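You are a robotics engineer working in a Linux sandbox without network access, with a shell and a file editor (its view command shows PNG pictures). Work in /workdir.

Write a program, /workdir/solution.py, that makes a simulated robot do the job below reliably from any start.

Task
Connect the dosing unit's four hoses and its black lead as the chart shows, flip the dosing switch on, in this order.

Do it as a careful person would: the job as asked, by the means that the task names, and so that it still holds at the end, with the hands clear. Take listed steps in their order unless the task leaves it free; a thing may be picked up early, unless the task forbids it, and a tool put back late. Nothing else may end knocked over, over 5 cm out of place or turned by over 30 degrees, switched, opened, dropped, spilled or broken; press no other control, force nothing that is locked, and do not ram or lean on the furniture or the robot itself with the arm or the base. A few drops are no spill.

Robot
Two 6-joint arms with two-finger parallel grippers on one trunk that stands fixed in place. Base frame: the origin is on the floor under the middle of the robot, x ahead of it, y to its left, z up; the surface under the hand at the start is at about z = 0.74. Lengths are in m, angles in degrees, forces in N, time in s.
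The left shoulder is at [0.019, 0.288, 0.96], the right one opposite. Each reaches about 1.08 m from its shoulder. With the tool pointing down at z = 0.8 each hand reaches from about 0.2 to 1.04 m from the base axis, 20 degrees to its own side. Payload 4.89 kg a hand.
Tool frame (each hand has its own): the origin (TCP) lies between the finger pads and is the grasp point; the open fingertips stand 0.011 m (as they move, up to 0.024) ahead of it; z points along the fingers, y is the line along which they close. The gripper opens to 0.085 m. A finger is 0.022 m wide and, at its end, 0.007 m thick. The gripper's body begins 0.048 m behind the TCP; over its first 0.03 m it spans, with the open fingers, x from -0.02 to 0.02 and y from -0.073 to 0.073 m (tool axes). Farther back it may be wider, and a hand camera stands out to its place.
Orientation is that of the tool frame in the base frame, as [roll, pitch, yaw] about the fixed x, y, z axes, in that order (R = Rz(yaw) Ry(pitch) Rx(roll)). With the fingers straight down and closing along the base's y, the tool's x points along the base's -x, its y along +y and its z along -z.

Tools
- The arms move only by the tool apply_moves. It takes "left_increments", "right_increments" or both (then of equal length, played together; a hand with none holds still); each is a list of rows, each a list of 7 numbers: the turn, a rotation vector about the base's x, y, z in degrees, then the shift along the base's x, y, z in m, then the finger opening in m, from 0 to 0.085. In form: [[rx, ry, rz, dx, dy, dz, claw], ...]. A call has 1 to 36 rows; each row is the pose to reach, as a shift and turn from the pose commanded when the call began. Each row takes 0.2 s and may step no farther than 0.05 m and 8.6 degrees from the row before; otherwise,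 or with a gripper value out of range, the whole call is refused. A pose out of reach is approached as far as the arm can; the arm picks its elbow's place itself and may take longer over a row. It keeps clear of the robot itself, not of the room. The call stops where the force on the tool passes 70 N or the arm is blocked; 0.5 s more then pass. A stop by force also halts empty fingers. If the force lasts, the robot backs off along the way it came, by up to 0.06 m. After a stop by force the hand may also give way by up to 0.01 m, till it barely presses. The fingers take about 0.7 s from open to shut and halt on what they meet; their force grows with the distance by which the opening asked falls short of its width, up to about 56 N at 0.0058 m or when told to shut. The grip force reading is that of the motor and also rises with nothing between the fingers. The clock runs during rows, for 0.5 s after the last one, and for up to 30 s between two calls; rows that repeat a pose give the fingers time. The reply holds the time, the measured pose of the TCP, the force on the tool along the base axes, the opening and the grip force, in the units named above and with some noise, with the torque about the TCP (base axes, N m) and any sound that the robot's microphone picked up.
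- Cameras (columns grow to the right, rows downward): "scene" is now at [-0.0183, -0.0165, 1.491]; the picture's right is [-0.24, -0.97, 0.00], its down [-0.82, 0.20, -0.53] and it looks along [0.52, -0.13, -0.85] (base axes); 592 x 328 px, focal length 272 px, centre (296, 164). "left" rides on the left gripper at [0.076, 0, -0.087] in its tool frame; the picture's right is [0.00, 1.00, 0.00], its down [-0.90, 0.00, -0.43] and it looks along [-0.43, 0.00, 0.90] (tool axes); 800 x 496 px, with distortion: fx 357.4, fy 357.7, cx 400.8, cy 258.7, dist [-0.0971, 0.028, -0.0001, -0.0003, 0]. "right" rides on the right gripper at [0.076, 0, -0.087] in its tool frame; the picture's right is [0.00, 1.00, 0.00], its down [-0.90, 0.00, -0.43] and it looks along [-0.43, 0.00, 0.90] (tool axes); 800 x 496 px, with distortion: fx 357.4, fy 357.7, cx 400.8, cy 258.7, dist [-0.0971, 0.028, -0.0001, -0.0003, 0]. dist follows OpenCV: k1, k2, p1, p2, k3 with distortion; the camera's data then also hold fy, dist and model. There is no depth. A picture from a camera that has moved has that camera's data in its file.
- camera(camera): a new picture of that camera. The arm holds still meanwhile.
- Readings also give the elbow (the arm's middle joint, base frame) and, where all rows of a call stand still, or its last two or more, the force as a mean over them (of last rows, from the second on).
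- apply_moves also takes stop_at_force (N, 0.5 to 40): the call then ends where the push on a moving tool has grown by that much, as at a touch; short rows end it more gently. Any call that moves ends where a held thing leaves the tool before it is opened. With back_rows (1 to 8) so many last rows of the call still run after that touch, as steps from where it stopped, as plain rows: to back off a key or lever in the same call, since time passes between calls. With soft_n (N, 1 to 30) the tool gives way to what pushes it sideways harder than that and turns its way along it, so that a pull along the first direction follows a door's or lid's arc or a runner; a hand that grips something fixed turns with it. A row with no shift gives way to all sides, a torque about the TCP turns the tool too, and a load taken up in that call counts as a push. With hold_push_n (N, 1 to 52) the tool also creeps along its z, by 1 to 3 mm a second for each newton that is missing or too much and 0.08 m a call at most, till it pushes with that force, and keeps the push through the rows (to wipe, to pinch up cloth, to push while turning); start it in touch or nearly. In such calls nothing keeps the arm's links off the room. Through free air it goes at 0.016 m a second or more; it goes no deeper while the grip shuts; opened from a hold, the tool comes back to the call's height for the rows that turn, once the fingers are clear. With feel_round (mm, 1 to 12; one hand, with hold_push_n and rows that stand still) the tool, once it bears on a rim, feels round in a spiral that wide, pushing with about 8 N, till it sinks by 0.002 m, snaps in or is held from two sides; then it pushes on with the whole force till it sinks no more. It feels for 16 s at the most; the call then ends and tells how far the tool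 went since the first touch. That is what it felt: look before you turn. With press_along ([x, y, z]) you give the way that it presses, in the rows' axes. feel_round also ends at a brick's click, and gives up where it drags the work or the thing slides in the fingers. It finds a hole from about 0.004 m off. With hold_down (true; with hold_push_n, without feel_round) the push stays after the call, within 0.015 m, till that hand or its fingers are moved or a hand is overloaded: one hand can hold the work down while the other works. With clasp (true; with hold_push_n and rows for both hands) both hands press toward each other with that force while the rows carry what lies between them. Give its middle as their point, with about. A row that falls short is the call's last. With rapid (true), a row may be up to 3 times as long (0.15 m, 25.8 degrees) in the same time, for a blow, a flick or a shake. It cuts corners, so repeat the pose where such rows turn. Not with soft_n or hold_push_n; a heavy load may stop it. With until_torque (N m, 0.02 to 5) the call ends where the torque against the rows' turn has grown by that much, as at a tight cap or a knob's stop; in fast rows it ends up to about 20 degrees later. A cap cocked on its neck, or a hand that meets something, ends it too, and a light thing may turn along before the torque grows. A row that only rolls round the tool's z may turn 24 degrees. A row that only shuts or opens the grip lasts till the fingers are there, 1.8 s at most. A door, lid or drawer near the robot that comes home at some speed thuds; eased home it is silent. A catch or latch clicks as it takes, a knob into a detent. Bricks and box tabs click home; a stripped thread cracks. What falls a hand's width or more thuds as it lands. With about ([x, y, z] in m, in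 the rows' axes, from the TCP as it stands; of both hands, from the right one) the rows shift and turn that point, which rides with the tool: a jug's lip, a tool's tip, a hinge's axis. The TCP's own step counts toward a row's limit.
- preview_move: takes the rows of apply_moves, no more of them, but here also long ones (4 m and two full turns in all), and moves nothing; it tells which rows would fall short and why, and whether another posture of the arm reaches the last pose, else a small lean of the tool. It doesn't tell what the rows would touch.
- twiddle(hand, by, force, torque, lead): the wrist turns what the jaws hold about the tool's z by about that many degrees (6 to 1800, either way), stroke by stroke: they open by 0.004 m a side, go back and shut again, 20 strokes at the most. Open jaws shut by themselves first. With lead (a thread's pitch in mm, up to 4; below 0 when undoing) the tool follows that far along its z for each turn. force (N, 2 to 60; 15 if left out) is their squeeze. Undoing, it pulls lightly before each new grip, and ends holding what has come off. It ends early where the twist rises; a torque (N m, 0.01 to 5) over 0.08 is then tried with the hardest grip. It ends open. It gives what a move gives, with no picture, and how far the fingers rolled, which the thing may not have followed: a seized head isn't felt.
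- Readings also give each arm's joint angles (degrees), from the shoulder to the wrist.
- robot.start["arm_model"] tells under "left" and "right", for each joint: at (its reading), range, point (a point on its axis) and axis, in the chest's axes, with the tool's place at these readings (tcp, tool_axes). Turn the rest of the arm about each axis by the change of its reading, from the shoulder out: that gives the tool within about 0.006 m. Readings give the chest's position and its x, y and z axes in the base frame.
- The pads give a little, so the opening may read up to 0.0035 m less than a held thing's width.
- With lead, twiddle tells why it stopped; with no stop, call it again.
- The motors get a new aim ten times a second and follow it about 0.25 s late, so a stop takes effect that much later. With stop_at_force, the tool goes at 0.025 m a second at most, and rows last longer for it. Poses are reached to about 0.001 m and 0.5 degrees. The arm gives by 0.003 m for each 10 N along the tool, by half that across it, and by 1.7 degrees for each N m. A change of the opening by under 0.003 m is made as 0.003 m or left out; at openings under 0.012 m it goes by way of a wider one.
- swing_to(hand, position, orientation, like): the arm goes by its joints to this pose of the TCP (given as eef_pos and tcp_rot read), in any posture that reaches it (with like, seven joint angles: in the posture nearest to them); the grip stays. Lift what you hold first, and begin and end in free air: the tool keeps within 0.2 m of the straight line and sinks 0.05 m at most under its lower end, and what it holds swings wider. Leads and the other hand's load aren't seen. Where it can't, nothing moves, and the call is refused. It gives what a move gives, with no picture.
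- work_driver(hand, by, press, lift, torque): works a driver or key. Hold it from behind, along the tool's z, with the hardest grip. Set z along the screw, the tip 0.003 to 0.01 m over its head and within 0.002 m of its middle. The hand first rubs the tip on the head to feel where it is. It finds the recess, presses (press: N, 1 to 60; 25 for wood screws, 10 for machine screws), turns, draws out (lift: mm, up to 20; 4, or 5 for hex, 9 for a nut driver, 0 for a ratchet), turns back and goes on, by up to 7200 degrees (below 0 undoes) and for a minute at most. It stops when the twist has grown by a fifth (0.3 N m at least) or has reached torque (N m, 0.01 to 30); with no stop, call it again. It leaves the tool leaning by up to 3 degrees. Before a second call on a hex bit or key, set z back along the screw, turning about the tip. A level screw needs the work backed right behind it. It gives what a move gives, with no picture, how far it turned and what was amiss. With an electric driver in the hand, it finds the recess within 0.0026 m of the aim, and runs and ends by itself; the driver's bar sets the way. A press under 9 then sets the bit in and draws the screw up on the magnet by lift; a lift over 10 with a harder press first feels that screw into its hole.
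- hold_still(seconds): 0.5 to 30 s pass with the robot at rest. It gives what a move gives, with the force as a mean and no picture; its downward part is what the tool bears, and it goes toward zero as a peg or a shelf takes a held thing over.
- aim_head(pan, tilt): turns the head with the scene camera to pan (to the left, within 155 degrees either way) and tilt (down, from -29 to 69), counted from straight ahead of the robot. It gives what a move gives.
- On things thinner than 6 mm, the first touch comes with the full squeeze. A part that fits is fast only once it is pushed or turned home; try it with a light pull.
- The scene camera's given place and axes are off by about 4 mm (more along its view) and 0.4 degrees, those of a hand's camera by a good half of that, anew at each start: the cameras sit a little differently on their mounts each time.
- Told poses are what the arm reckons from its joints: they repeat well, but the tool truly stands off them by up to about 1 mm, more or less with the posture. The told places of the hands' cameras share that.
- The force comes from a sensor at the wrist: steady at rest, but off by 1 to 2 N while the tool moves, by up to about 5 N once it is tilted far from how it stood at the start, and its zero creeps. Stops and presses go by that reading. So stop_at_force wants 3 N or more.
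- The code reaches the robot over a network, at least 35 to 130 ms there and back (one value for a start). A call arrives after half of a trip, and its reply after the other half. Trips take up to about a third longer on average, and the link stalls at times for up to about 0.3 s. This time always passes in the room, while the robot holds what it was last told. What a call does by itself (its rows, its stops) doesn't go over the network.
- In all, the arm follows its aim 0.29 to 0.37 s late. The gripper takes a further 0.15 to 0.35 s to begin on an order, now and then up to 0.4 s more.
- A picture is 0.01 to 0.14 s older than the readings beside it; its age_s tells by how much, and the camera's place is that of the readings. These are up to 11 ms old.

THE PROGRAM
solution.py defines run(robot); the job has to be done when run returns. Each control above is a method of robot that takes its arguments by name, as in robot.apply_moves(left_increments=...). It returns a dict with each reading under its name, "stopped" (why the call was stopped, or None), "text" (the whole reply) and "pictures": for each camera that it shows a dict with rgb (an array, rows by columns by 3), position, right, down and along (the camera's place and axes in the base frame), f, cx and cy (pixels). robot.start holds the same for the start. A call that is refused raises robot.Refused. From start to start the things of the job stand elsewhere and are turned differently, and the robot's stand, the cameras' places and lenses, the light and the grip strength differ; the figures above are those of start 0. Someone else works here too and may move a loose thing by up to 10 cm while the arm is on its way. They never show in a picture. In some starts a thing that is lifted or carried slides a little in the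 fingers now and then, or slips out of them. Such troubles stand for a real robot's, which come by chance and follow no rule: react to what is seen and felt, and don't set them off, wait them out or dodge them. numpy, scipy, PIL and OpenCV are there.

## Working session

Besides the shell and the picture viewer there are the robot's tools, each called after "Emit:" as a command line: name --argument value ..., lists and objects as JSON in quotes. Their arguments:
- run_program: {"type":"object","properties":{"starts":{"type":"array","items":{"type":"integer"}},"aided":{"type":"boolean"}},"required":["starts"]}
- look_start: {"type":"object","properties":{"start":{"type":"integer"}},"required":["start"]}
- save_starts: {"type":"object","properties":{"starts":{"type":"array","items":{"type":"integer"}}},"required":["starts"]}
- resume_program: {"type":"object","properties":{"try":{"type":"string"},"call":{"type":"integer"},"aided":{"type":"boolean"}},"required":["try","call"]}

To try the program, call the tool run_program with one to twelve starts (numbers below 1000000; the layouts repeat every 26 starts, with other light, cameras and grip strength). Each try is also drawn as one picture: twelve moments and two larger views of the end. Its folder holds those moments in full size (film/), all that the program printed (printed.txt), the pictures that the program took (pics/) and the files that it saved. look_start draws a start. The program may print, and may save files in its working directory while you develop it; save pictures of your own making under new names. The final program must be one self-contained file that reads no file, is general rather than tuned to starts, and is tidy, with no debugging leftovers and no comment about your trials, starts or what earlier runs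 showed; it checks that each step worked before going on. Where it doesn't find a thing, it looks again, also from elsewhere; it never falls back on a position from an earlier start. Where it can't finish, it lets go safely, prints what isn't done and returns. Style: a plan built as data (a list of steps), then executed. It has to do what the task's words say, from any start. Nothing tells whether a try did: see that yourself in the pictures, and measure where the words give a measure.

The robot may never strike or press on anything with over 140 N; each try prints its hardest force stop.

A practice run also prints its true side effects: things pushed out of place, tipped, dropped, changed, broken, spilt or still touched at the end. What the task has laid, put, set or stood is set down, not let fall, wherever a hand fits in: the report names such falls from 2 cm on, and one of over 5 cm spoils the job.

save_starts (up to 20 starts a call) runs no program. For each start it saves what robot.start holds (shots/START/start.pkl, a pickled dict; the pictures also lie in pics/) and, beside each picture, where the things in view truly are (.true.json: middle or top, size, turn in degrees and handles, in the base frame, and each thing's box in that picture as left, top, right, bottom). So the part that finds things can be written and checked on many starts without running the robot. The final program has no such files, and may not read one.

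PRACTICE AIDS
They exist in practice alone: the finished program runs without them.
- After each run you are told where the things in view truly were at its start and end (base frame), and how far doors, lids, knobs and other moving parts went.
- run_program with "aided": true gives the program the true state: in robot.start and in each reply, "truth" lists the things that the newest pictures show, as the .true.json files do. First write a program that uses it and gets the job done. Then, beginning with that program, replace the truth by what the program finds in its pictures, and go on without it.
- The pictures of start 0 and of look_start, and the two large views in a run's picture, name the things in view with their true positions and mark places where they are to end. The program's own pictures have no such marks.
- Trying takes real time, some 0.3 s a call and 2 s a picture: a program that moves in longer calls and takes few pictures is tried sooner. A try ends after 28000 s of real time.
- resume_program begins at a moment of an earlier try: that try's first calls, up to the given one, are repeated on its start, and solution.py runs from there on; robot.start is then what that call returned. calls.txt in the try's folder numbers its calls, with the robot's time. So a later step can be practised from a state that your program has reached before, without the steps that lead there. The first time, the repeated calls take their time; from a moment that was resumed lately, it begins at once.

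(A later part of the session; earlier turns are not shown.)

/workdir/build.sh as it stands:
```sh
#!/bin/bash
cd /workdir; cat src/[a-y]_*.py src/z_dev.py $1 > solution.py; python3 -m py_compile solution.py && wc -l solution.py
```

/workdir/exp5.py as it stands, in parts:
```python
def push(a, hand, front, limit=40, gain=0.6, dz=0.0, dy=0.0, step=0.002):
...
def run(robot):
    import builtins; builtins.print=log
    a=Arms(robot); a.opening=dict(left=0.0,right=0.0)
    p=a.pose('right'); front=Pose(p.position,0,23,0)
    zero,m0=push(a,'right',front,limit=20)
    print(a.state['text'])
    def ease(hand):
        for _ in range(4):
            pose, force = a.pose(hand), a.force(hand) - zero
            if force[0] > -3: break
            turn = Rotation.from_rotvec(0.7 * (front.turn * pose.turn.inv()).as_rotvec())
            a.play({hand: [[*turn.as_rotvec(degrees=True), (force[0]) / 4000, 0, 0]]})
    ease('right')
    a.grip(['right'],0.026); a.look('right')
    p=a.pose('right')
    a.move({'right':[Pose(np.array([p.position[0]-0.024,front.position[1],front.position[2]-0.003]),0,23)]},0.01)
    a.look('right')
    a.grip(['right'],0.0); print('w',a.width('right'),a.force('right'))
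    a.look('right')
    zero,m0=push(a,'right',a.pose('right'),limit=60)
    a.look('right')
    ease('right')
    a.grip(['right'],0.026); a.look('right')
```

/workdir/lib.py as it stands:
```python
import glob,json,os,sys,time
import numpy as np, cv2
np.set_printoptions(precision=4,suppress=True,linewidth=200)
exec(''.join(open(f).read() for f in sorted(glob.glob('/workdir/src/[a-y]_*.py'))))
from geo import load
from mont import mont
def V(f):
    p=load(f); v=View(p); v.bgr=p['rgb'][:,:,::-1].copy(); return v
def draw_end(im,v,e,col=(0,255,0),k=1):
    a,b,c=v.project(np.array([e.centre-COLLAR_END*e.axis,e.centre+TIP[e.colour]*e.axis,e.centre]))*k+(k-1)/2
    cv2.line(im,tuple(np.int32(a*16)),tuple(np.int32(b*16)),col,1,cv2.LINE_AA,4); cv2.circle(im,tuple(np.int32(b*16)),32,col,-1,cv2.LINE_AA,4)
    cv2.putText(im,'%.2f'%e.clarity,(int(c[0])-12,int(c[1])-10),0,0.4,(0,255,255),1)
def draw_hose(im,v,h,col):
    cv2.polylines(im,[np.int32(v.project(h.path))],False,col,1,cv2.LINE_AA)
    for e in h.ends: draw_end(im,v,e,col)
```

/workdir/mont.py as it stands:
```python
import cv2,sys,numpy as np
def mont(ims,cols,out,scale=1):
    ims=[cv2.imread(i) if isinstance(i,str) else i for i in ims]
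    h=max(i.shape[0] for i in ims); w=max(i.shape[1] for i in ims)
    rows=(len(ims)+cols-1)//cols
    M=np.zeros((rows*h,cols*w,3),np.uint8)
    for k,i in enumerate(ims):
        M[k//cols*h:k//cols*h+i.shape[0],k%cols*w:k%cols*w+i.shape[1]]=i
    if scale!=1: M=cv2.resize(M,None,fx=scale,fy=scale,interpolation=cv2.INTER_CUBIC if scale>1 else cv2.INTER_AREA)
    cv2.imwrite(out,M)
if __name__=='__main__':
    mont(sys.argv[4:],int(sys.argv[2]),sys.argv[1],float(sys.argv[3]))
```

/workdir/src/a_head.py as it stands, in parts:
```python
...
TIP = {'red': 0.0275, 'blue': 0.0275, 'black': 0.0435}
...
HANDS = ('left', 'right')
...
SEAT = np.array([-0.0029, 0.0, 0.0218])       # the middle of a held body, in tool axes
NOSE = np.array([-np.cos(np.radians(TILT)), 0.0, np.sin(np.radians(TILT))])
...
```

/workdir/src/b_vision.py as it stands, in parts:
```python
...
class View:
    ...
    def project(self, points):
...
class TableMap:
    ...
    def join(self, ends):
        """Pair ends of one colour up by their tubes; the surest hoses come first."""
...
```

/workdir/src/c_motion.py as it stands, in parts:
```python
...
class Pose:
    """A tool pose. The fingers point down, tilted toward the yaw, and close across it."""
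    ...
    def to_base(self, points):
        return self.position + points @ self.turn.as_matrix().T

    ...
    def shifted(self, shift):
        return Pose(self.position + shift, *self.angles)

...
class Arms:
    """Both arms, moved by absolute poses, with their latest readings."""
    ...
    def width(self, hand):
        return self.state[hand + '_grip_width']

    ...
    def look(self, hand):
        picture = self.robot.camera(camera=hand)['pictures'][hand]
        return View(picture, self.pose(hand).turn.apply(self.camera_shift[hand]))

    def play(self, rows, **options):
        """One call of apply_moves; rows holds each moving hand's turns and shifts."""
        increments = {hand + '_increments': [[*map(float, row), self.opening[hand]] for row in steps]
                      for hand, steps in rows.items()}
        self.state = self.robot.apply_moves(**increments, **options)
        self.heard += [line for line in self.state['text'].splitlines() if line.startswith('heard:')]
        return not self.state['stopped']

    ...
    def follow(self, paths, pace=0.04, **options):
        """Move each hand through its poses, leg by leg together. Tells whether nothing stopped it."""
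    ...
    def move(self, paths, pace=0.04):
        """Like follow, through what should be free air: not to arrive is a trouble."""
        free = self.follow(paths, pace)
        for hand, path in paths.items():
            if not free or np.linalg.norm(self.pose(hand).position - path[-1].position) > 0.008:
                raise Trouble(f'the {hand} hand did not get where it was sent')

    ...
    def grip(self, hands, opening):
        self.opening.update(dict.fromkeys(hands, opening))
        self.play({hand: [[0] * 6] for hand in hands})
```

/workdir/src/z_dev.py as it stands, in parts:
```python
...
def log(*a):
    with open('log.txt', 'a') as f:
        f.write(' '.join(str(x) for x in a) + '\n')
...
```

Emit:
resume_program --try "015_start7" --call 95

```text
start 7: the program ran to its end; ended at 261 s after 43 calls; force stops 0; side effects: dose red hose a is still touched; picture: runs/017_start7/film.png
truly, at the start (base frame, m): red hose middle [0.434, 0.031, 0.744]; red coupling middle [0.409, 0.263, 0.748], turned 14.0 degrees; red coupling middle [0.457, -0.202, 0.748], turned -174.0 degrees; blue hose middle [0.329, 0.05, 0.744]; blue coupling middle [0.314, 0.283, 0.748], turned 4.0 degrees; blue coupling middle [0.343, -0.183, 0.748], turned 11.0 degrees; red hose middle [0.283, 0.025, 0.744]; red coupling middle [0.272, 0.258, 0.748], turned 4.0 degrees; red coupling middle [0.287, -0.209, 0.748], turned 177.0 degrees; blue hose middle [0.377, -0.054, 0.744]; blue coupling middle [0.359, 0.179, 0.748], turned 18.0 degrees; blue coupling middle [0.368, -0.287, 0.748], turned 174.0 degrees; black lead middle [0.309, -0.102, 0.744]; black plug middle [0.305, 0.139, 0.748], turned 177.0 degrees; black plug middle [0.321, -0.344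, 0.748], turned 2.0 degrees; dosing switch middle [0.566, -0.114, 0.857], turned to 0.0 degrees (shut 0.0, open 90.0)
truly, at the end (base frame, m): red hose middle [0.374, -0.083, 0.76]; red coupling middle [0.474, 0.046, 0.784], turned 73.0 degrees; red coupling middle [0.488, -0.205, 0.784], turned -124.0 degrees; dosing switch middle [0.566, -0.114, 0.857], turned to 0.0 degrees (shut 0.0, open 90.0); rinse aid pack middle [0.564, 0.195, 0.822], turned -90.0 degrees; detergent pack middle [0.564, 0.296, 0.822], turned -90.0 degrees; trap lid middle [0.635, -0.585, 0.756], turned 180.0 degrees
truly, parts that move: dosing switch turns from 0 (shut) to 90 (open) degrees: 0 at the start, 0 to 0 on the way, 0 at the end
```

```bash
cd /workdir && cat $(ls -d runs/* | tail -1)/log.txt; ls $(ls -d runs/* | tail -1)/pics | grep png
```

```text
r [-6.   0.1 -0.1] [0. 0. 0.] [0. 0. 0.] [ 0.2 22.9 -0.1] []
r [-3.8 -0.2 -0.2] [-0.1 -0.2 -0.2] [ 0.04 -0.04  0.01] [ 0.2 22.9 -0.1] []
r [-1.8  0.2 -0.5] [ 0.4 -0.3  0.2] [0.05 0.05 0.02] [-0.3 22.9 -0.1] []
r [0.1 0.4 0. ] [-0.2 -0.1  0.2] [ 0.02 -0.03  0.02] [ 0.2 23.  -0.1] []
r [ 0.7  0.1 -0.1] [-4.2  0.4  1. ] [-0.06 -0.09 -0.01] [ 0.2 22.8 -0.1] []
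r [ 1.4 -0.1 -0.1] [-9.1  0.5  2.3] [ 0.   -0.1  -0.01] [-0.2 22.6  0.3] []
r [ 2.3 -0.2  0.1] [-10.4  -1.    1.5] [-0.06 -0.12 -0.07] [-0.2 23.2  0.1] []
r [ 4.8 -0.3 -0.3] [-7.8 -1.3 -0.4] [ 0.05 -0.14 -0.04] [-0.3 22.7 -0. ] []
r [ 6.  -0.6 -0.1] [-11.3   0.7   1.7] [-0.01 -0.14  0.01] [ 0.3 22.7 -0.1] []
r [ 6.5 -0.5 -0.1] [-15.3  -0.7   0.3] [ 0.02 -0.1  -0.  ] [ 0.4 22.9 -0.3] []
r [ 6.5 -0.5 -0.1] [-19.3  -0.    1. ] [ 0.   -0.11  0.01] [-0.1 23.   0. ] []
r [ 6.9 -0.5 -0.6] [-23.7  -0.2   1.6] [-0.01 -0.11 -0.01] [-0.1 22.7  0. ] []
clock: 233.7
left_eef_pos: [0.4575, 0.0461, 0.8036]
left_tcp_rot: [179.9, 23.1, -179.9]
left_force: [-0.1, -0.4, -0.7]
left_moment: [0.03, -0.06, 0.03]
left_grip_width: 0.0167
left_grip_force: 62.5
left_joint angles: [34.9, 26.2, 0.0, 126.3, 171.7, 103.1, 32.8]
left_elbow: [0.2101, 0.3069, 1.3409]
right_eef_pos: [0.472, -0.2046, 0.8026]
right_tcp_rot: [180.0, 22.7, 179.9]
right_force: [-23.8, 0.2, 2.1]
right_moment: [-0.07, 0.31, -0.09]
right_grip_width: 0.0167
right_grip_force: 62.9
right_joint angles: [13.7, 19.8, 0.0, 141.7, 183.6, 95.3, 12.8]
right_elbow: [0.1981, -0.3789, 1.3599]
right joints allow a turn about the tool's z of: [160.0, -180.0]
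chest position: [-0.0004, -0.0002, 0.96]
chest axes: [[1.0, 0.0, 0.0006], [0.0, 1.0, 0.0], [-0.0006, 0.0, 1.0]]
head pan, tilt: [-6.5, 56.0]
w 0.0097 [0.33 0.59 0.52]
r [-6.  -0.1  0. ] [0. 0. 0.] [0. 0. 0.] [ 0.1 22.9  0. ] []
r [-6.  0.  0.] [-2.7 -0.   0.4] [ 0.   -0.03  0.01] [ 0.2 22.9  0. ] []
r [-6.  -0.  -0.1] [-8.5  0.2  1.6] [ 0.03 -0.09  0.02] [ 0.2 22.6  0.1] []
r [-6.  -0.1 -0.3] [-14.8  -1.4   2.3] [-0.   -0.12 -0.05] [ 0.1 22.3  0. ] []
r [-5.9 -0.1 -0.4] [-20.8  -1.    2.4] [ 0.01 -0.19 -0.06] [ 0.1 22.5 -0.2] []
r [-5.8 -0.1 -0.8] [-25.4  -0.1   1. ] [-0.05 -0.07 -0.05] [ 0.3 22.5 -0.4] []
r [-5.7 -0.2 -0.9] [-30.8   0.2   3.4] [-0.1  -0.04 -0.03] [ 0.3 22.5  0. ] []
r [-5.7 -0.2 -1. ] [-36.1   1.    1.6] [-0.08 -0.02 -0.05] [ 0.3 22.1  0.1] []
r [-4.2 -0.3 -0.7] [-39.1  -1.3   1.3] [ 0.05 -0.11 -0.08] [ 0.  22.8 -0.1] []
r [-3.3 -0.2 -0.8] [-39.3   0.6   1.6] [ 0.07 -0.12 -0.1 ] [ 0.3 22.7  0.3] []
r [-1.8 -0.5 -0.9] [-41.4  -0.4   2. ] [-0.07 -0.1  -0.06] [-0.  23.  -0.1] []
r [-1.5 -0.4 -1.2] [-47.   -1.    1.6] [-0.   -0.18 -0.09] [ 0.4 22.5  0.1] []
r [-1.4 -0.6 -1.1] [-50.3  -0.6   1.8] [-0.04 -0.22 -0.06] [ 0.2 22.6 -0.2] []
r [-1.1 -0.5 -1.2] [-55.3  -0.    2.8] [-0.03 -0.12 -0.07] [ 0.3 22.5  0. ] []
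r [-1.1 -0.6 -1.1] [-61.3   0.7   3.8] [-0.06 -0.25 -0.08] [ 0.3 22.4 -0. ] []
137_right.png
139_right.png
141_right.png
160_right.png
165_right.png
```

```bash
cd /workdir && python3 - <<'EOF'
import cv2,numpy as np
R='/workdir/runs/017_start7/pics/'
ims=[cv2.resize(cv2.imread(R+f+'_right.png')[230:400,330:470],None,fx=2.2,fy=2.2,interpolation=cv2.INTER_CUBIC) for f in ('137','139','141','160','165')]
cv2.imwrite('/workdir/v/a.png',np.hstack(ims))
s=open('exp4.py').read()
s=s[:s.index('    zero,m0=push(a,')]+'''    def ease(hand,zero,front):
        for _ in range(4):
            pose, force = a.pose(hand), a.force(hand) - zero
            if force[0] > -3: break
            turn = Rotation.from_rotvec(0.7 * (front.turn * pose.turn.inv()).as_rotvec())
            a.play({hand: [[*turn.as_rotvec(degrees=True), (force[0]) / 4000, 0, 0]]})
    fl=Pose(a.pose('left').position,0,23,0)
    zero,m0=push(a,'left',fl,limit=40)
    ease('left',zero,fl); a.grip(['left'],0.026)
    zero,m0=push(a,'right',front,limit=40)
    ease('right',zero,front); a.grip(['right'],0.026)
    a.look('left'); a.look('right')
'''
open('exp5.py','w').write(s)
EOF
./build.sh exp5.py
```

```text
815 solution.py
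```

View /workdir/v/a.png

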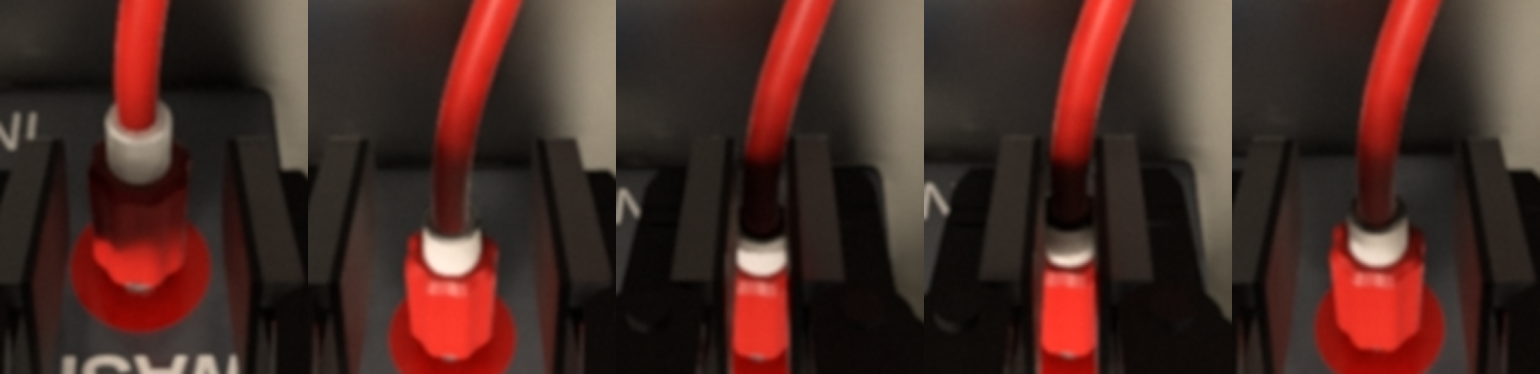

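Emit:
resume_program --try "015_start7" --call 95

```text
start 7: the program ran to its end; ended at 262 s after 42 calls; force stops 0; side effects: none; picture: runs/018_start7/film.png
truly, at the start (base frame, m): red hose middle [0.434, 0.031, 0.744]; red coupling middle [0.409, 0.263, 0.748], turned 14.0 degrees; red coupling middle [0.457, -0.202, 0.748], turned -174.0 degrees; blue hose middle [0.329, 0.05, 0.744]; blue coupling middle [0.314, 0.283, 0.748], turned 4.0 degrees; blue coupling middle [0.343, -0.183, 0.748], turned 11.0 degrees; red hose middle [0.283, 0.025, 0.744]; red coupling middle [0.272, 0.258, 0.748], turned 4.0 degrees; red coupling middle [0.287, -0.209, 0.748], turned 177.0 degrees; blue hose middle [0.377, -0.054, 0.744]; blue coupling middle [0.359, 0.179, 0.748], turned 18.0 degrees; blue coupling middle [0.368, -0.287, 0.748], turned 174.0 degrees; black lead middle [0.309, -0.102, 0.744]; black plug middle [0.305, 0.139, 0.748], turned 177.0 degrees; black plug middle [0.321, -0.344, 0.748], turned 2.0 degrees; dosing switch middle [0.566, -0.114, 0.857], turned to 0.0 degrees (shut 0.0, open 90.0)
truly, at the end (base frame, m): red hose middle [0.384, -0.08, 0.76]; red coupling middle [0.493, 0.047, 0.785], turned 73.0 degrees; red coupling middle [0.489, -0.205, 0.783], turned -113.0 degrees; dosing switch middle [0.566, -0.114, 0.857], turned to 0.0 degrees (shut 0.0, open 90.0); rinse aid pack middle [0.564, 0.195, 0.822], turned -90.0 degrees; detergent pack middle [0.564, 0.296, 0.822], turned -90.0 degrees; trap lid middle [0.635, -0.585, 0.756], turned 180.0 degrees
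truly, parts that move: dosing switch turns from 0 (shut) to 90 (open) degrees: 0 at the start, 0 to 0 on the way, 0 at the end
```

```bash
cd /workdir && cat $(ls -d runs/* | tail -1)/log.txt
```

```text
l [-6.   0.1  0. ] [0. 0. 0.] [0. 0. 0.] [ 0.1 23.   0.1] []
l [-3.9  0.3 -0.1] [-0.3 -0.4  0.7] [0.02 0.02 0.04] [-0.2 23.  -0.5] []
l [-1.8  0.5  0.2] [-0.4 -0.2  0.5] [-0.03  0.01  0.  ] [ 0.2 23.1  0.1] []
l [ 0.   0.2 -0. ] [-0.4 -0.1 -0.1] [-0.02 -0.03  0.  ] [ 0.2 23.1  0.1] []
l [ 2.  -0.   0.8] [-1.2  0.5 -0.3] [0.   0.01 0.03] [-0.3 23.   0.1] []
l [2.6 0.5 0.7] [-5.4  1.8  0.6] [-0.05 -0.04  0.03] [-0.3 22.9  0.2] []
l [4.2 0.7 0.5] [-6.5  0.6  1. ] [-0.03  0.01  0.03] [ 0.  22.8 -0.2] []
l [6.6 0.9 0.6] [-6.6  1.6  1.1] [-0.04  0.02  0.06] [ 0.1 22.9 -0.1] []
l [7.6 0.9 0.3] [-10.    1.8   1.6] [-0.04 -0.04  0.07] [ 0.1 22.8 -0.1] []
l [8.4 1.  0.3] [-14.2   2.7   2. ] [-0.05 -0.05  0.07] [ 0.1 22.6 -0.1] []
l [8.9 1.  0.2] [-17.5   0.6   1.9] [-0.06 -0.09  0.  ] [-0.  22.9 -0.1] []
l [10.6  1.2  0.3] [-19.4   0.6   0.2] [-0.02 -0.06  0.03] [-0.2 22.9  0.4] []
l [11.3  1.1  0.3] [-20.9   0.8   0.5] [-0.   -0.04  0.03] [-0.1 22.8 -0.2] []
l [13.4  0.9  0.4] [-19.3   1.    0.4] [-0.01  0.08  0.04] [ 0.  22.8 -0.2] ['heard: snap']
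r [-5.9  0.1 -0.1] [0. 0. 0.] [0. 0. 0.] [ 0.2 22.9 -0.1] []
r [-3.9 -0.3 -0.3] [0.  0.1 0. ] [-0.02  0.02 -0.01] [ 0.2 22.9 -0.1] []
r [-1.9  0.2 -0.4] [-0.3 -0.3  0.3] [ 0.03 -0.03  0.01] [-0.3 22.9 -0.1] []
r [ 0.1  0.3 -0.3] [-1.2  0.   0.4] [-0.03 -0.15 -0.02] [ 0.2 22.9 -0.1] []
r [ 0.7  0.3 -0. ] [-5.1  0.2  1.1] [-0.02 -0.16 -0.03] [ 0.2 22.8 -0.1] []
r [1.2 0.1 0.2] [-8.4 -1.5  1.1] [-0.07 -0.11 -0.08] [-0.5 23.   0.2] []
r [ 2.5 -0.3 -0.3] [-11.1   0.3   1.4] [-0.06 -0.14 -0.03] [ 0.  22.6  0.2] []
r [ 5.2 -0.2 -0.3] [-8.5 -0.5 -0.7] [-0.1  -0.02 -0.09] [ 0.  22.9 -0.1] []
r [ 5.9 -0.5 -0.4] [-10.7  -0.7   0.1] [-0.11 -0.03 -0.09] [ 0.  22.9 -0.2] []
r [ 6.5 -0.4 -0.2] [-14.4  -0.8   0.7] [-0.05 -0.07 -0.05] [ 0.1 22.7 -0.2] []
r [ 6.5 -0.3 -0.1] [-19.2  -0.8   1.3] [-0.05 -0.09 -0.04] [ 0.  22.8  0.1] []
r [ 6.9 -0.5 -0.5] [-24.3  -0.3   2.2] [-0.07 -0.09 -0.05] [ 0.  22.5  0.1] []
r [ 8.1 -0.7 -1.3] [-27.4   0.1   1.3] [-0.04 -0.06 -0.01] [ 0.3 22.5 -0.1] []
r [ 8.2 -0.7 -1.2] [-33.   -1.6   1.5] [-0.08 -0.03  0.03] [ 0.  22.7 -0.2] []
r [ 8.5 -0.6 -1.3] [-38.2  -0.9   2.6] [-0.17 -0.01 -0.05] [ 0.1 22.6 -0.2] []
r [ 9.9 -0.5 -1. ] [-38.9  -1.4   1.7] [-0.13 -0.02 -0.02] [ 0.1 23.   0.2] []
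r [10.8 -0.2 -1.3] [-40.8  -0.8   1.9] [-0.17 -0.04 -0.03] [ 0.1 22.9  0.2] []
```

```bash
cd /workdir && python3 - <<'EOF'
s=open('exp4.py').read()
s=s[:s.index('    zero,m0=push(a,')]+'''    def ease(hand,zero,front):
        for _ in range(4):
            pose, force = a.pose(hand), a.force(hand) - zero
            if force[0] > -3: break
            turn = Rotation.from_rotvec(0.7 * (front.turn * pose.turn.inv()).as_rotvec())
            a.play({hand: [[*turn.as_rotvec(degrees=True), (force[0]) / 4000, 0, 0]]})
    T=SEAT + TIP['red'] * NOSE
    tip=front.to_base(T)+0.004*X
    for pitch,yaw in [(-4,0),(4,0),(0,3),(0,-3)]:
        f=Pose(np.zeros(3),yaw,23+pitch); f=f.shifted(tip-f.to_base(T))
        a.follow({'right':[f]},0.005); a.follow({'right':[f]},0.005)
        print('---',pitch,yaw)
        zero,m0=push(a,'right',f,limit=30,step=0.003)
        a.look('right')
        ease('right',zero,f)
        if a.heard: break
        a.play({'right':[[0,0,0,-0.004*k,0,0] for k in range(1,5)]})
        print('out',a.force('right'),a.pose('right').position)
'''
open('exp5.py','w').write(s)
EOF
./build.sh exp5.py
```

```text
821 solution.py
```

Emit:
resume_program --try "015_start7" --call 95

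```text
start 7: the program ran to its end; ended at 283 s after 62 calls; force stops 0; side effects: dose red hose a is still touched; dose red hose b is still touched; picture: runs/019_start7/film.png
truly, at the start (base frame, m): red hose middle [0.434, 0.031, 0.744]; red coupling middle [0.409, 0.263, 0.748], turned 14.0 degrees; red coupling middle [0.457, -0.202, 0.748], turned -174.0 degrees; blue hose middle [0.329, 0.05, 0.744]; blue coupling middle [0.314, 0.283, 0.748], turned 4.0 degrees; blue coupling middle [0.343, -0.183, 0.748], turned 11.0 degrees; red hose middle [0.283, 0.025, 0.744]; red coupling middle [0.272, 0.258, 0.748], turned 4.0 degrees; red coupling middle [0.287, -0.209, 0.748], turned 177.0 degrees; blue hose middle [0.377, -0.054, 0.744]; blue coupling middle [0.359, 0.179, 0.748], turned 18.0 degrees; blue coupling middle [0.368, -0.287, 0.748], turned 174.0 degrees; black lead middle [0.309, -0.102, 0.744]; black plug middle [0.305, 0.139, 0.748], turned 177.0 degrees; black plug middle [0.321, -0.344, 0.748], turned 2.0 degrees; dosing switch middle [0.566, -0.114, 0.857], turned to 0.0 degrees (shut 0.0, open 90.0)
truly, at the end (base frame, m): red hose middle [0.367, -0.079, 0.764]; red coupling middle [0.474, 0.046, 0.784], turned 73.0 degrees; red coupling middle [0.475, -0.204, 0.786], turned -93.0 degrees; dosing switch middle [0.566, -0.114, 0.857], turned to 0.0 degrees (shut 0.0, open 90.0); rinse aid pack middle [0.564, 0.195, 0.822], turned -90.0 degrees; detergent pack middle [0.564, 0.296, 0.822], turned -90.0 degrees; trap lid middle [0.635, -0.585, 0.756], turned 180.0 degrees
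truly, parts that move: dosing switch turns from 0 (shut) to 90 (open) degrees: 0 at the start, 0 to 0 on the way, 0 at the end
```

```bash
cd /workdir && cat $(ls -d runs/* | tail -1)/log.txt
```

```text
--- -4 0
r [-6.   0.1 -0.9] [0. 0. 0.] [0. 0. 0.] [-0.1 19.   0.3] []
r [-4.9 -0.1 -0.8] [-5.1  0.5  1.8] [-0.07 -0.   -0.01] [ 0.  18.7  0.2] []
r [-2.8 -0.5 -0.4] [-9.6  0.3  3.3] [-0.01 -0.03 -0.01] [ 0.2 18.8 -0.3] []
r [-1.2 -0.6 -0.7] [-10.8  -0.1   2.3] [-0.06 -0.07 -0.03] [-0.5 18.9  0.1] []
r [ 1.9 -0.4 -0.8] [-11.2  -0.7   1. ] [-0.07 -0.08 -0.07] [ 0.1 18.8 -0.1] []
r [ 2.7 -0.4 -1.1] [-18.5  -0.6   1.9] [-0.09 -0.17 -0.08] [ 0.1 18.5 -0.1] []
r [ 3.7 -0.5 -0.8] [-23.2  -0.3   2. ] [-0.09 -0.18 -0.09] [ 0.1 18.8  0.1] []
r [ 4.1 -0.6 -1.4] [-30.8  -0.1   2.8] [-0.11 -0.17 -0.04] [ 0.2 18.5  0. ] []
out [0.1 0.  0.1] [ 0.4592 -0.2048  0.8064]
--- 4 0
r [-6.  -0.6  0.3] [0. 0. 0.] [0. 0. 0.] [-0.1 26.9 -0.1] []
r [-3.  -0.6  0.3] [-1.8  0.  -0. ] [-0.04 -0.04 -0.03] [ 0.4 26.8 -0.1] []
r [-2.5 -0.4  0.5] [-8.3 -1.4  1.4] [ 0.   -0.08 -0.02] [-0.1 27.  -0.2] []
r [-0.7 -0.3  0.6] [-13.3  -1.4   1.7] [-0.02 -0.11 -0.03] [ 0.1 26.6  0.3] []
r [ 2.1 -0.5  0.3] [-12.    1.2   0.9] [-0.04 -0.14 -0.05] [-0.1 27.   0.1] []
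r [ 2.8 -0.4  0.1] [-20.3  -0.6   1.9] [-0.05 -0.21 -0.04] [-0.1 26.7  0. ] []
r [ 3.2 -0.5 -0.1] [-25.2  -0.4   1.5] [ 0.06 -0.21  0.03] [-0.1 26.3 -0.1] []
r [ 3.5 -0.4 -0.1] [-32.    0.    2.1] [-0.   -0.09  0.03] [ 0.3 26.5  0. ] []
out [0.4 0.8 0.1] [ 0.455  -0.2051  0.8006]
--- 0 3
r [-6.1  0.3  0.3] [0. 0. 0.] [0. 0. 0.] [ 3.  23.3  0.1] []
r [-3.   0.1 -0.1] [-0.8 -0.2  0. ] [-0.03 -0.05 -0.01] [ 3.  23.2  0.1] []
r [-2.2 -0.3 -0.1] [-6.6  1.   1.2] [-0.07 -0.02 -0.01] [ 2.7 22.8  0.2] []
r [ 1.  -0.6  0.3] [-8.2 -1.8  0.7] [-0.1  -0.08 -0.11] [ 3.3 22.8 -0.6] []
r [ 2.7 -0.5  0.2] [-11.8  -1.2   2.2] [-0.16 -0.04 -0.1 ] [ 2.8 22.8  0.1] []
r [ 3.3 -0.6 -0.1] [-18.8  -1.2   3.4] [-0.12 -0.15 -0.08] [ 2.9 22.5  0.1] []
r [ 4.2 -0.5  0.1] [-23.2  -0.2   2.1] [-0.11 -0.09 -0.02] [ 3.1 22.4  0. ] []
r [ 4.3 -0.6 -0. ] [-31.8  -0.1   3.7] [-0.09 -0.08 -0.  ] [ 3.2 22.4  0.2] []
out [0.6 0.6 0.4] [ 0.4573 -0.207   0.804 ]
--- 0 -3
r [-5.7 -0.1 -0.2] [0. 0. 0.] [0. 0. 0.] [-3.2 22.8 -0.4] []
r [-3.2 -0.6 -0.3] [-0.8  0.3  0.2] [-0.07 -0.08  0.01] [-2.9 23.1  0.1] []
r [-2.6 -0.7 -0.1] [-7.7 -1.1  2.8] [-0.05 -0.06 -0.06] [-3.  22.9 -0.1] []
r [-0.9 -0.5  0.2] [-11.4   0.9   2.5] [-0.08 -0.09 -0.02] [-2.9 22.7 -0. ] []
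r [ 2.4 -0.5  0.2] [-9.5 -0.4  1.8] [-0.19 -0.11 -0.11] [-3.  22.8 -0.1] []
r [ 2.9 -0.6  0.3] [-15.8  -1.1   3.1] [-0.12 -0.1  -0.09] [-3.  22.5 -0.1] []
r [ 4.2 -0.5  0.3] [-22.2  -0.2   1.9] [-0.08 -0.02 -0.06] [-3.1 22.5  0.2] []
r [ 4.2 -0.6  0.3] [-28.4   0.3   2. ] [-0.09 -0.11 -0.1 ] [-3.  22.6 -0.1] []
r [ 5.1 -0.8  0.3] [-34.9  -3.    2.5] [-0.04 -0.07  0.  ] [-3.  22.8 -0.1] []
out [ 0.6  0.4 -0.1] [ 0.459  -0.2028  0.8045]
```

```bash
cd /workdir && python3 - <<'EOF'
s=open('exp4.py').read()
s=s[:s.index('    zero,m0=push(a,')]+'''    def ease(hand,zero,front):
        for _ in range(4):
            pose, force = a.pose(hand), a.force(hand) - zero
            if force[0] > -3: break
            turn = Rotation.from_rotvec(0.7 * (front.turn * pose.turn.inv()).as_rotvec())
            a.play({hand: [[*turn.as_rotvec(degrees=True), (force[0]) / 4000, 0, 0]]})
    F={h:Pose(a.pose(h).position,0,23,0) for h in HANDS}
    for hand,dy in [('right',0.2505),('left',-0.2505)]:
        a.move({h:[F[h].shifted(np.array([-0.01,0,0.0]))+0 if 0 else a.pose(h).shifted(-0.01*X),F[h].shifted(np.array([-0.02,dy,0])),F[h].shifted(np.array([0,dy,0]))] for h in HANDS},0.02)
        f=F[hand].shifted(dy*Y)
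        a.follow({hand:[f]},0.005)
        print('---',hand)
        zero,m0=push(a,hand,f,limit=36,step=0.003)
        a.look(hand)
        ease(hand,zero,f)
        if a.heard: break
        a.play({hand:[[0,0,0,-0.004*k,0,0] for k in range(1,5)]})
'''
open('exp5.py','w').write(s)
EOF
./build.sh exp5.py
```

```text
820 solution.py
```

Emit:
resume_program --try "015_start7" --call 95

```text
start 7: the program ran to its end; ended at 266 s after 37 calls; force stops 0; side effects: dose red hose a is still touched; dose red hose b is still touched; picture: runs/020_start7/film.png
truly, at the start (base frame, m): red hose middle [0.434, 0.031, 0.744]; red coupling middle [0.409, 0.263, 0.748], turned 14.0 degrees; red coupling middle [0.457, -0.202, 0.748], turned -174.0 degrees; blue hose middle [0.329, 0.05, 0.744]; blue coupling middle [0.314, 0.283, 0.748], turned 4.0 degrees; blue coupling middle [0.343, -0.183, 0.748], turned 11.0 degrees; red hose middle [0.283, 0.025, 0.744]; red coupling middle [0.272, 0.258, 0.748], turned 4.0 degrees; red coupling middle [0.287, -0.209, 0.748], turned 177.0 degrees; blue hose middle [0.377, -0.054, 0.744]; blue coupling middle [0.359, 0.179, 0.748], turned 18.0 degrees; blue coupling middle [0.368, -0.287, 0.748], turned 174.0 degrees; black lead middle [0.309, -0.102, 0.744]; black plug middle [0.305, 0.139, 0.748], turned 177.0 degrees; black plug middle [0.321, -0.344, 0.748], turned 2.0 degrees; dosing switch middle [0.566, -0.114, 0.857], turned to 0.0 degrees (shut 0.0, open 90.0)
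truly, at the end (base frame, m): red hose middle [0.304, 0.856, 0.744]; red coupling middle [0.313, 0.622, 0.749], turned -177.0 degrees; blue hose middle [0.383, 0.856, 0.744]; blue coupling middle [0.38, 0.622, 0.749], turned 0.0 degrees; red hose middle [0.377, -0.329, 0.76]; red coupling middle [0.493, -0.205, 0.784], turned 75.0 degrees; red coupling middle [0.474, -0.455, 0.784], turned -102.0 degrees; blue hose middle [0.439, 0.857, 0.744]; blue coupling middle [0.427, 0.624, 0.749], turned 178.0 degrees; black lead middle [0.476, 0.786, 0.744]; trap lid middle [0.635, -0.585, 0.756], turned 180.0 degrees; rinse aid pack middle [0.565, 0.195, 0.822], turned -90.0 degrees
truly, parts that move: dosing switch turns from 0 (shut) to 90 (open) degrees: 0 at the start, 0 to 0 on the way, 0 at the end
```

```bash
cd /workdir && cat $(ls -d runs/* | tail -1)/log.txt
```

```text
--- right
r [-6.4 -0.1  0.6] [0. 0. 0.] [0. 0. 0.] [ 0.2 22.9 -0.1] []
r [-3.2  0.3  0.3] [-0.6  0.3  0.2] [-0.03 -0.07 -0.01] [ 0.2 22.9 -0.1] []
r [-0.3  0.3  0.4] [-0.6  0.2  0.3] [ 0.04 -0.03  0.01] [ 0.2 22.9 -0.1] []
r [0.9 0.9 0.4] [-5.4  0.5  0.7] [ 0.01 -0.06  0.02] [-0.4 22.8  0.5] []
r [1.4 1.1 0.5] [-10.8   1.    2.2] [ 0.   -0.12  0.01] [ 0.  22.8 -0.2] []
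r [5.2 1.1 0. ] [-8.   2.   0.1] [-0.02 -0.1   0.04] [ 0.  22.9 -0.1] []
r [6.3 1.1 0.2] [-14.    0.9   1.8] [-0.03 -0.08 -0.01] [ 0.2 22.8 -0.2] []
r [ 6.7  1.  -0. ] [-20.   -1.7   0.7] [-0.01 -0.02 -0.02] [ 0.3 22.8 -0.1] []
r [ 7.6  1.1 -0.3] [-26.4  -1.    1.7] [-0.1  -0.07 -0.07] [-0.1 22.6  0.1] []
r [ 8.3  1.2 -0.9] [-33.8  -1.1   2.4] [-0.12 -0.08 -0.08] [ 0.  22.2  0. ] []
r [ 9.3  0.9 -0.6] [-38.2  -0.8   1.9] [-0.11 -0.    0.01] [ 0.1 22.8 -0.3] []
--- left
l [-6.1 -0.2  0.2] [0. 0. 0.] [0. 0. 0.] [ 0.1 23.  -0.1] []
l [-2.9  0.2  0. ] [0.4 0.3 0.1] [-0.03  0.03 -0.01] [ 0.1 23.  -0.1] []
l [ 0.  -0.1  0. ] [-0.2  0.1 -0.1] [-0.   -0.09  0.02] [ 0.1 23.  -0.1] []
l [ 2.3 -0.2 -0.1] [-2.2  0.8  0.2] [-0.06  0.06  0.  ] [-0.1 23.   0.5] []
l [ 2.9 -0.3  0.1] [-6.8 -1.2  1.5] [0.04 0.04 0.  ] [ 0.  22.7 -0.1] []
l [ 6.8 -0.7  0.4] [-6.4 -0.7  1.9] [-0.01 -0.05 -0.01] [ 0.1 22.8 -0.2] []
l [ 7.9 -0.5  0.1] [-11.4   0.5   0.9] [-0.01  0.02  0.03] [-0.2 22.8  0.3] []
l [ 8.8 -0.6  0.3] [-17.8   1.7   2. ] [ 0.03 -0.08  0.08] [-0.2 22.6  0.4] []
l [10.8 -0.7  0.1] [-20.    0.    1.1] [ 0.01 -0.04  0.01] [-0.1 22.6 -0.2] []
l [11.  -0.6  0.2] [-27.2   0.9   2.7] [0.03 0.03 0.03] [ 0.2 22.7 -0.3] []
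l [13.9 -0.6  0. ] [-24.2   0.8   2.7] [0.02 0.13 0.05] [-0.2 22.9  0.2] ['heard: snap']
```

```bash
cd /workdir && cat > t6.py <<'EOF'
from lib import *
R='runs/015_start7/pics/'
ims=[]
for f,P in [('185_right',(0.495,-0.205,0.784)),('182_left',(0.495,0.047,0.784)),('166_left',(0.49,0.047,0.784)),('167_right',(0.49,-0.205,0.784))]:
    v=V(R+f+'.png'); x,y=np.int32(v.project(np.array(P))); print(x,y)
    im=cv2.copyMakeBorder(v.bgr,60,60,60,60,0)[y+10:y+110,x+10:x+110]
    ims.append(cv2.resize(im,None,fx=4,fy=4,interpolation=cv2.INTER_CUBIC))
cv2.imwrite('v/a.png',np.hstack(ims))
EOF
python3 t6.py; grep -h -A12 '"red coupling"' shots/7/pics/*left*.true.json | head -80
```

```text
659 415
219 293
397 319
397 325
{"time_s": 0.0, "things": [{"name": "red hose", "centre": [0.434, 0.031, 0.744], "corners": [[0.412, 0.24, 0.748], [0.455, -0.178, 0.748], [0.455, -0.178, 0.748], [0.412, 0.24, 0.748]], "top_z": 0.749, "box": [119, 62, 419, 108]}, {"name": "red coupling", "centre": [0.409, 0.263, 0.748], "size": [0.017, 0.017, 0.051], "yaw": 14.0, "tilt": 90, "foot_top_z": [0.74, 0.757], "box": [418, 53, 458, 70]}, {"name": "red coupling", "centre": [0.457, -0.202, 0.748], "size": [0.017, 0.017, 0.051], "yaw": -174.0, "tilt": 90, "foot_top_z": [0.74, 0.757], "box": [87, 101, 124, 117]}, {"name": "blue hose", "centre": [0.329, 0.05, 0.744], "corners": [[0.315, 0.26, 0.748], [0.341, -0.16, 0.748], [0.341, -0.16, 0.748], [0.315, 0.26, 0.748]], "top_z": 0.749, "box": [106, -12, 364, 14]}, {"name": "blue coupling", "centre": [0.314, 0.283, 0.748], "size": [0.017, 0.017, 0.051], "yaw": 4.0, "tilt": 90, "foot_top_z": [0.74, 0.757]}, {"name": "blue coupling", "centre": [0.343, -0.183, 0.748], "size": [0.017, 0.017, 0.051], "yaw": 11.0, "tilt": 90, "foot_top_z": [0.74, 0.757], "box": [68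, 3, 111, 22]}, {"name": "red hose", "centre": [0.283, 0.025, 0.744], "corners": [[0.273, 0.234, 0.748], [0.288, -0.186, 0.748], [0.288, -0.186, 0.748], [0.273, 0.234, 0.748]], "top_z": 0.749}, {"name": "red coupling", "centre": [0.272, 0.258, 0.748], "size": [0.017, 0.017, 0.051], "yaw": 4.0, "tilt": 90, "foot_top_z": [0.74, 0.757]}, {"name": "red coupling", "centre": [0.287, -0.209, 0.748], "size": [0.017, 0.017, 0.051], "yaw": 177.0, "tilt": 90, "foot_top_z": [0.74, 0.757]}, {"name": "blue hose", "centre": [0.377, -0.054, 0.744], "corners": [[0.363, 0.155, 0.748], [0.37, -0.263, 0.748], [0.37, -0.263, 0.748], [0.363, 0.155, 0.748]], "top_z": 0.749, "box": [36, 20, 352, 58]}, {"name": "blue coupling", "centre": [0.359, 0.179, 0.748], "size": [0.017, 0.017, 0.051], "yaw": 18.0, "tilt": 90, "foot_top_z": [0.74, 0.757], "box": [351, 8, 392, 27]}, {"name": "blue coupling", "centre": [0.368, -0.287, 0.748], "size": [0.017, 0.017, 0.051], "yaw": 174.0, "tilt": 90, "foot_top_z": [0.74, 0.757], "box": [-5, 28, 42, 45]}, {"name": "black lead", "centre": [0.309, -0.102, 0.744], "corners": [[0.304, 0.107, 0.748], [0.32, -0.312, 0.748], [0.32, -0.312, 0.748], [0.304, 0.107, 0.748]], "top_z": 0.749}, {"name": "black plug", "centre": [0.305, 0.139, 0.748], "size": [0.017, 0.017, 0.067], "yaw": 177.0, "tilt": 90, "foot_top_z": [0.74, 0.757]}, {"name": "black plug", "centre": [0.321, -0.344, 0.748], "size": [0.017, 0.017, 0.067], "yaw": 2.0, "tilt": 90, "foot_top_z": [0.74, 0.757]}, {"name": "dosing switch", "centre": [0.566, -0.114, 0.857], "handles": [[0.565, -0.114, 0.862]], "moves": "turns", "axis": [0.0, 0.0, 1.0], "pivot": [0.565, -0.114, 0.846], "now": 0.0, "shut_open": [0.0, 90.0], "box": [119, 188, 154, 225]}]}
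```

View /workdir/v/a.png

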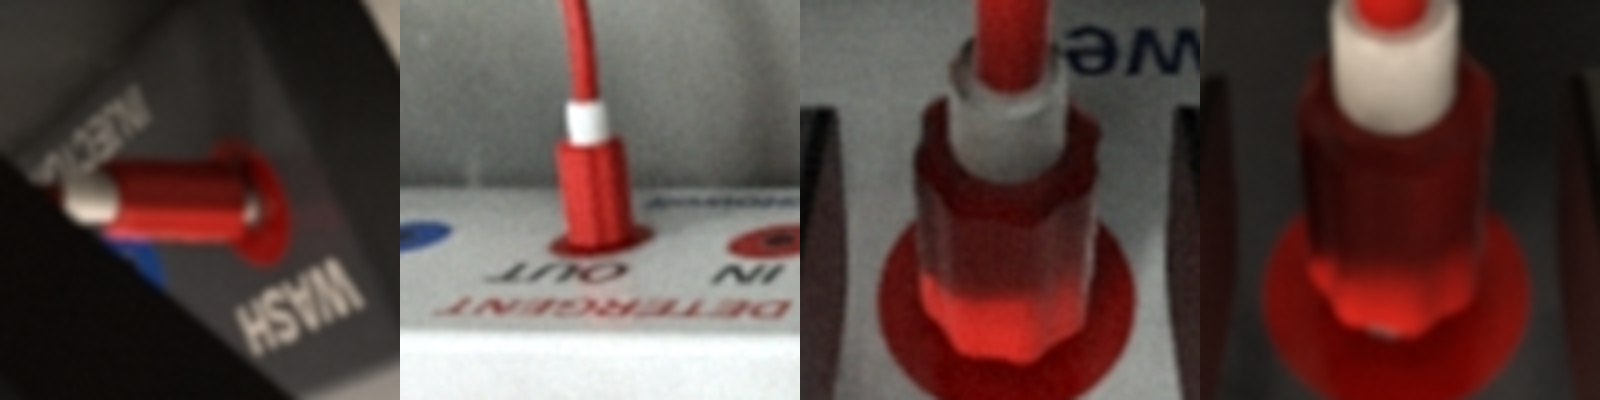

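```bash
cd /workdir && python3 - <<'EOF'
s=open('exp4.py').read()
s=s[:s.index('    zero,m0=push(a,')]+'''    def ease(hand,zero,front):
        for _ in range(4):
            pose, force = a.pose(hand), a.force(hand) - zero
            if force[0] > -3: break
            turn = Rotation.from_rotvec(0.7 * (front.turn * pose.turn.inv()).as_rotvec())
            a.play({hand: [[*turn.as_rotvec(degrees=True), (force[0]) / 4000, 0, 0]]})
    F={h:Pose(a.pose(h).position,0,23,0) for h in HANDS}
    zero,m0=push(a,'left',F['left'],limit=36,step=0.004); ease('left',zero,F['left']); a.grip(['left'],0.03)
    zero,m0=push(a,'right',F['right'],limit=20,step=0.004); ease('right',zero,F['right']); a.grip(['right'],0.03)
    seat=a.pose('right')
    a.move({h:[a.pose(h).shifted(0.08*Z)] for h in HANDS},0.02)
    a.move({'right':[a.pose('right').shifted(-0.3*Y)],'left':[Pose(seat.position+0.08*Z,0,23)]})
    a.move({'left':[Pose(seat.position-0.002*X,0,23)]},0.015)
    a.grip(['left'],0); print('left on R end',a.width('left'))
    f=Pose(a.pose('left').position,0,23)
    zero,m0=push(a,'left',f,limit=30,step=0.003)
    if not a.heard:
        about=list(a.pose('left').to_base(SEAT)-a.pose('left').position)
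        for r in [5]*6+[-5]*12:
            a.state=robot.apply_moves(left_increments=[[r,0,0,0.0002,0,0,0]]*2,about=list(map(float,a.pose('left').to_base(SEAT)-a.pose('left').position)))
            print(r,a.force('left'),a.state['left_moment'],a.state['left_tcp_rot'],a.state['left_eef_pos'],'heard' in a.state['text'])
            if 'heard' in a.state['text']: break
'''
open('exp5.py','w').write(s)
EOF
./build.sh exp5.py
```

```text
825 solution.py
```

Emit:
resume_program --try "015_start7" --call 95

```text
start 7: the program ran to its end; ended at 265 s after 39 calls; force stops 0; side effects: dose red hose b is still touched; picture: runs/021_start7/film.png
truly, at the start (base frame, m): red hose middle [0.434, 0.031, 0.744]; red coupling middle [0.409, 0.263, 0.748], turned 14.0 degrees; red coupling middle [0.457, -0.202, 0.748], turned -174.0 degrees; blue hose middle [0.329, 0.05, 0.744]; blue coupling middle [0.314, 0.283, 0.748], turned 4.0 degrees; blue coupling middle [0.343, -0.183, 0.748], turned 11.0 degrees; red hose middle [0.283, 0.025, 0.744]; red coupling middle [0.272, 0.258, 0.748], turned 4.0 degrees; red coupling middle [0.287, -0.209, 0.748], turned 177.0 degrees; blue hose middle [0.377, -0.054, 0.744]; blue coupling middle [0.359, 0.179, 0.748], turned 18.0 degrees; blue coupling middle [0.368, -0.287, 0.748], turned 174.0 degrees; black lead middle [0.309, -0.102, 0.744]; black plug middle [0.305, 0.139, 0.748], turned 177.0 degrees; black plug middle [0.321, -0.344, 0.748], turned 2.0 degrees; dosing switch middle [0.566, -0.114, 0.857], turned to 0.0 degrees (shut 0.0, open 90.0)
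truly, at the end (base frame, m): red hose middle [0.304, 0.856, 0.744]; red coupling middle [0.313, 0.622, 0.749], turned -177.0 degrees; blue hose middle [0.383, 0.856, 0.744]; blue coupling middle [0.38, 0.622, 0.749], turned 0.0 degrees; red hose middle [0.385, -0.079, 0.761]; red coupling middle [0.493, 0.047, 0.784], turned 80.0 degrees; blue hose middle [0.439, 0.857, 0.744]; blue coupling middle [0.427, 0.624, 0.749], turned 178.0 degrees; black lead middle [0.476, 0.786, 0.744]; black plug middle [0.455, 0.546, 0.749], turned -4.0 degrees; trap lid middle [0.635, -0.585, 0.756], turned 180.0 degrees; rinse aid pack middle [0.564, 0.195, 0.822], turned -90.0 degrees
truly, parts that move: dosing switch turns from 0 (shut) to 90 (open) degrees: 0 at the start, 0 to 0 on the way, 0 at the end
```

```bash
cd /workdir && cat $(ls -d runs/* | tail -1)/log.txt
```

```text
l [-6.   0.1  0. ] [0. 0. 0.] [0. 0. 0.] [ 0.1 23.   0.1] []
l [-1.5  0.2 -0.1] [-0.2  0.1  0.6] [ 0.03 -0.05  0.02] [-0.1 23.  -0.5] []
l [2.2 0.2 0.1] [-2.3  0.6  0.2] [ 0.08 -0.15  0.06] [-0.3 23.   0.1] []
l [ 4.   0.7 -0.2] [-6.9  2.6  0.5] [ 0.03 -0.11  0.09] [ 0.3 22.7  0.3] []
l [ 7.6  0.9 -0.3] [-8.7  0.6  1. ] [ 0.07 -0.05  0.05] [ 0.1 22.8 -0.3] []
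l [ 8.7  0.9 -0.1] [-17.8   2.8   0.2] [ 0.02 -0.18  0.08] [-0.1 22.5  0.4] []
l [10.   1.  -0.7] [-24.5   0.6   1.3] [ 0.1  -0.24  0.09] [-0.1 22.6 -0.1] []
l [13.5  0.8 -0.1] [-24.    1.8   2.4] [ 0.07 -0.05  0.09] [-0.1 22.8 -0.1] ['heard: snap']
r [-5.9  0.1 -0.1] [0. 0. 0.] [0. 0. 0.] [ 0.2 22.9 -0.1] []
r [-1.8  0.5 -0.1] [ 0.   0.6 -0.1] [-0.12 -0.02 -0.05] [ 0.2 22.9 -0.1] []
r [ 0.7 -0.1 -0.5] [-4.2  0.6  0.7] [-0.08 -0.05 -0.01] [-0.2 22.7 -0.1] []
r [ 2.7 -0.3 -0.6] [-10.7  -0.2   1.8] [-0.02 -0.04 -0.01] [ 0.1 22.6  0.2] []
r [ 6.1 -0.6 -1.1] [-11.5  -0.8   0.5] [-0.05 -0.06 -0.07] [ 0.  22.8 -0.1] []
r [ 6.8 -0.3 -1.6] [-20.7  -0.6   1.7] [-0.01 -0.15 -0.  ] [ 0.1 22.3 -0.2] []
left on R end 0.0167
l [-6.  -0.3  0. ] [0. 0. 0.] [0. 0. 0.] [-0.3 23.  -0.1] []
l [-6.  -0.2 -0. ] [-7.6  2.5  1.2] [-0.06 -0.08  0.02] [ 0.1 22.8  0. ] []
l [-5.9 -0.3 -0.1] [-15.5   2.4   2.1] [-0.06 -0.06  0.04] [-0.1 22.6  0.1] []
l [-5.9 -0.4 -0.1] [-20.5   3.3   2.3] [-0.02 -0.08  0.05] [-0.2 22.4  0.2] []
l [-5.6 -0.6 -0.2] [-27.4   2.    2.4] [ 0.06 -0.02  0.1 ] [-0.4 22.5  0.2] []
l [-5.2 -0.6 -0.2] [-34.9   1.8   1.1] [-0.07  0.04 -0.01] [-0.1 22.5 -0.3] []
5 [-33.3   0.8   0.6] [-0.13, 0.69, 0.24] [175.1, 22.1, 178.2] [0.4722, -0.2066, 0.8017] False
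5 [-33.7   1.5   2.9] [-0.11, 0.61, 0.33] [169.6, 22.4, 176.3] [0.4724, -0.2081, 0.8017] False
5 [-31.6   2.3   3.8] [0.06, 0.5, 0.45] [163.8, 22.0, 174.0] [0.4727, -0.2097, 0.8015] False
5 [-32.4   3.3   3. ] [-0.01, 0.45, 0.34] [158.4, 21.4, 171.8] [0.4732, -0.2108, 0.8009] False
5 [-26.1   2.4   3.8] [0.11, 0.39, 0.38] [153.3, 20.9, 169.8] [0.4749, -0.2122, 0.8009] False
5 [-25.9   1.6   4.5] [0.06, 0.31, 0.45] [147.8, 19.8, 168.1] [0.4765, -0.2139, 0.8003] True
```

```bash
cd /workdir && cat > exp5.py <<'EOF'
def run(robot):
    a=Arms(robot); a.opening=dict(left=0.0,right=0.0)
    T=SEAT + TIP['red'] * NOSE
    for hand in ('right','left'):
        f0=Pose(a.pose(hand).position,0,23,0)
        c=f0.to_base(SEAT)+np.array([0,-0.0005 if hand=='right' else 0.0008,0])
        for r in [0,10,20,30,40,-10,-20,-30,-40,0]:
            Rw=Rotation.from_euler('x',r,degrees=True)*f0.turn
            yaw,pitch,roll=(Rw*Rotation.from_euler('y',180,degrees=True)).as_euler('ZYX',degrees=True)
            f=Pose(np.zeros(3),yaw,-pitch,roll); f=f.shifted(c-f.to_base(SEAT))
            a.follow({hand:[f]},0.01); a.follow({hand:[f]},0.01)
            zero=a.force(hand); a.heard.clear(); out=[]
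            for k in range(12):
                pose, force = a.pose(hand), a.force(hand) - zero
                tip = pose.to_base(T)
                if k: out.append('%.1f:%.0f'%((tip-f.to_base(T))[0]*1000-6,-force[0]))
                if a.heard or -force[0] > 30: break
                turn = Rotation.from_rotvec(0.7 * (f.turn * pose.turn.inv()).as_rotvec())
                lever = pose.position - tip
                shift = np.array([0.004 if k else 0.006, 0.6 * force[1] / 6700, 0.6 * (force[2]+0.06*force[0]) / 4000]) + turn.apply(lever) - lever
                a.play({hand: [[*turn.as_rotvec(degrees=True), *shift]]})
            log(hand,r,' '.join(out),a.heard)
            a.heard.clear(); out=[]
            for k in range(10):
                a.play({hand: [[0,0,0,-0.005,0,0]]})
                d=(a.pose(hand).to_base(T)-f.to_base(T))[0]*1000-6
                out.append('%.1f:%.0f'%(d,-(a.force(hand)-zero)[0]))
                if d<-4: break
            log('      out',' '.join(out),a.heard, a.width(hand))
EOF
./build.sh exp5.py
```

```text
807 solution.py
```

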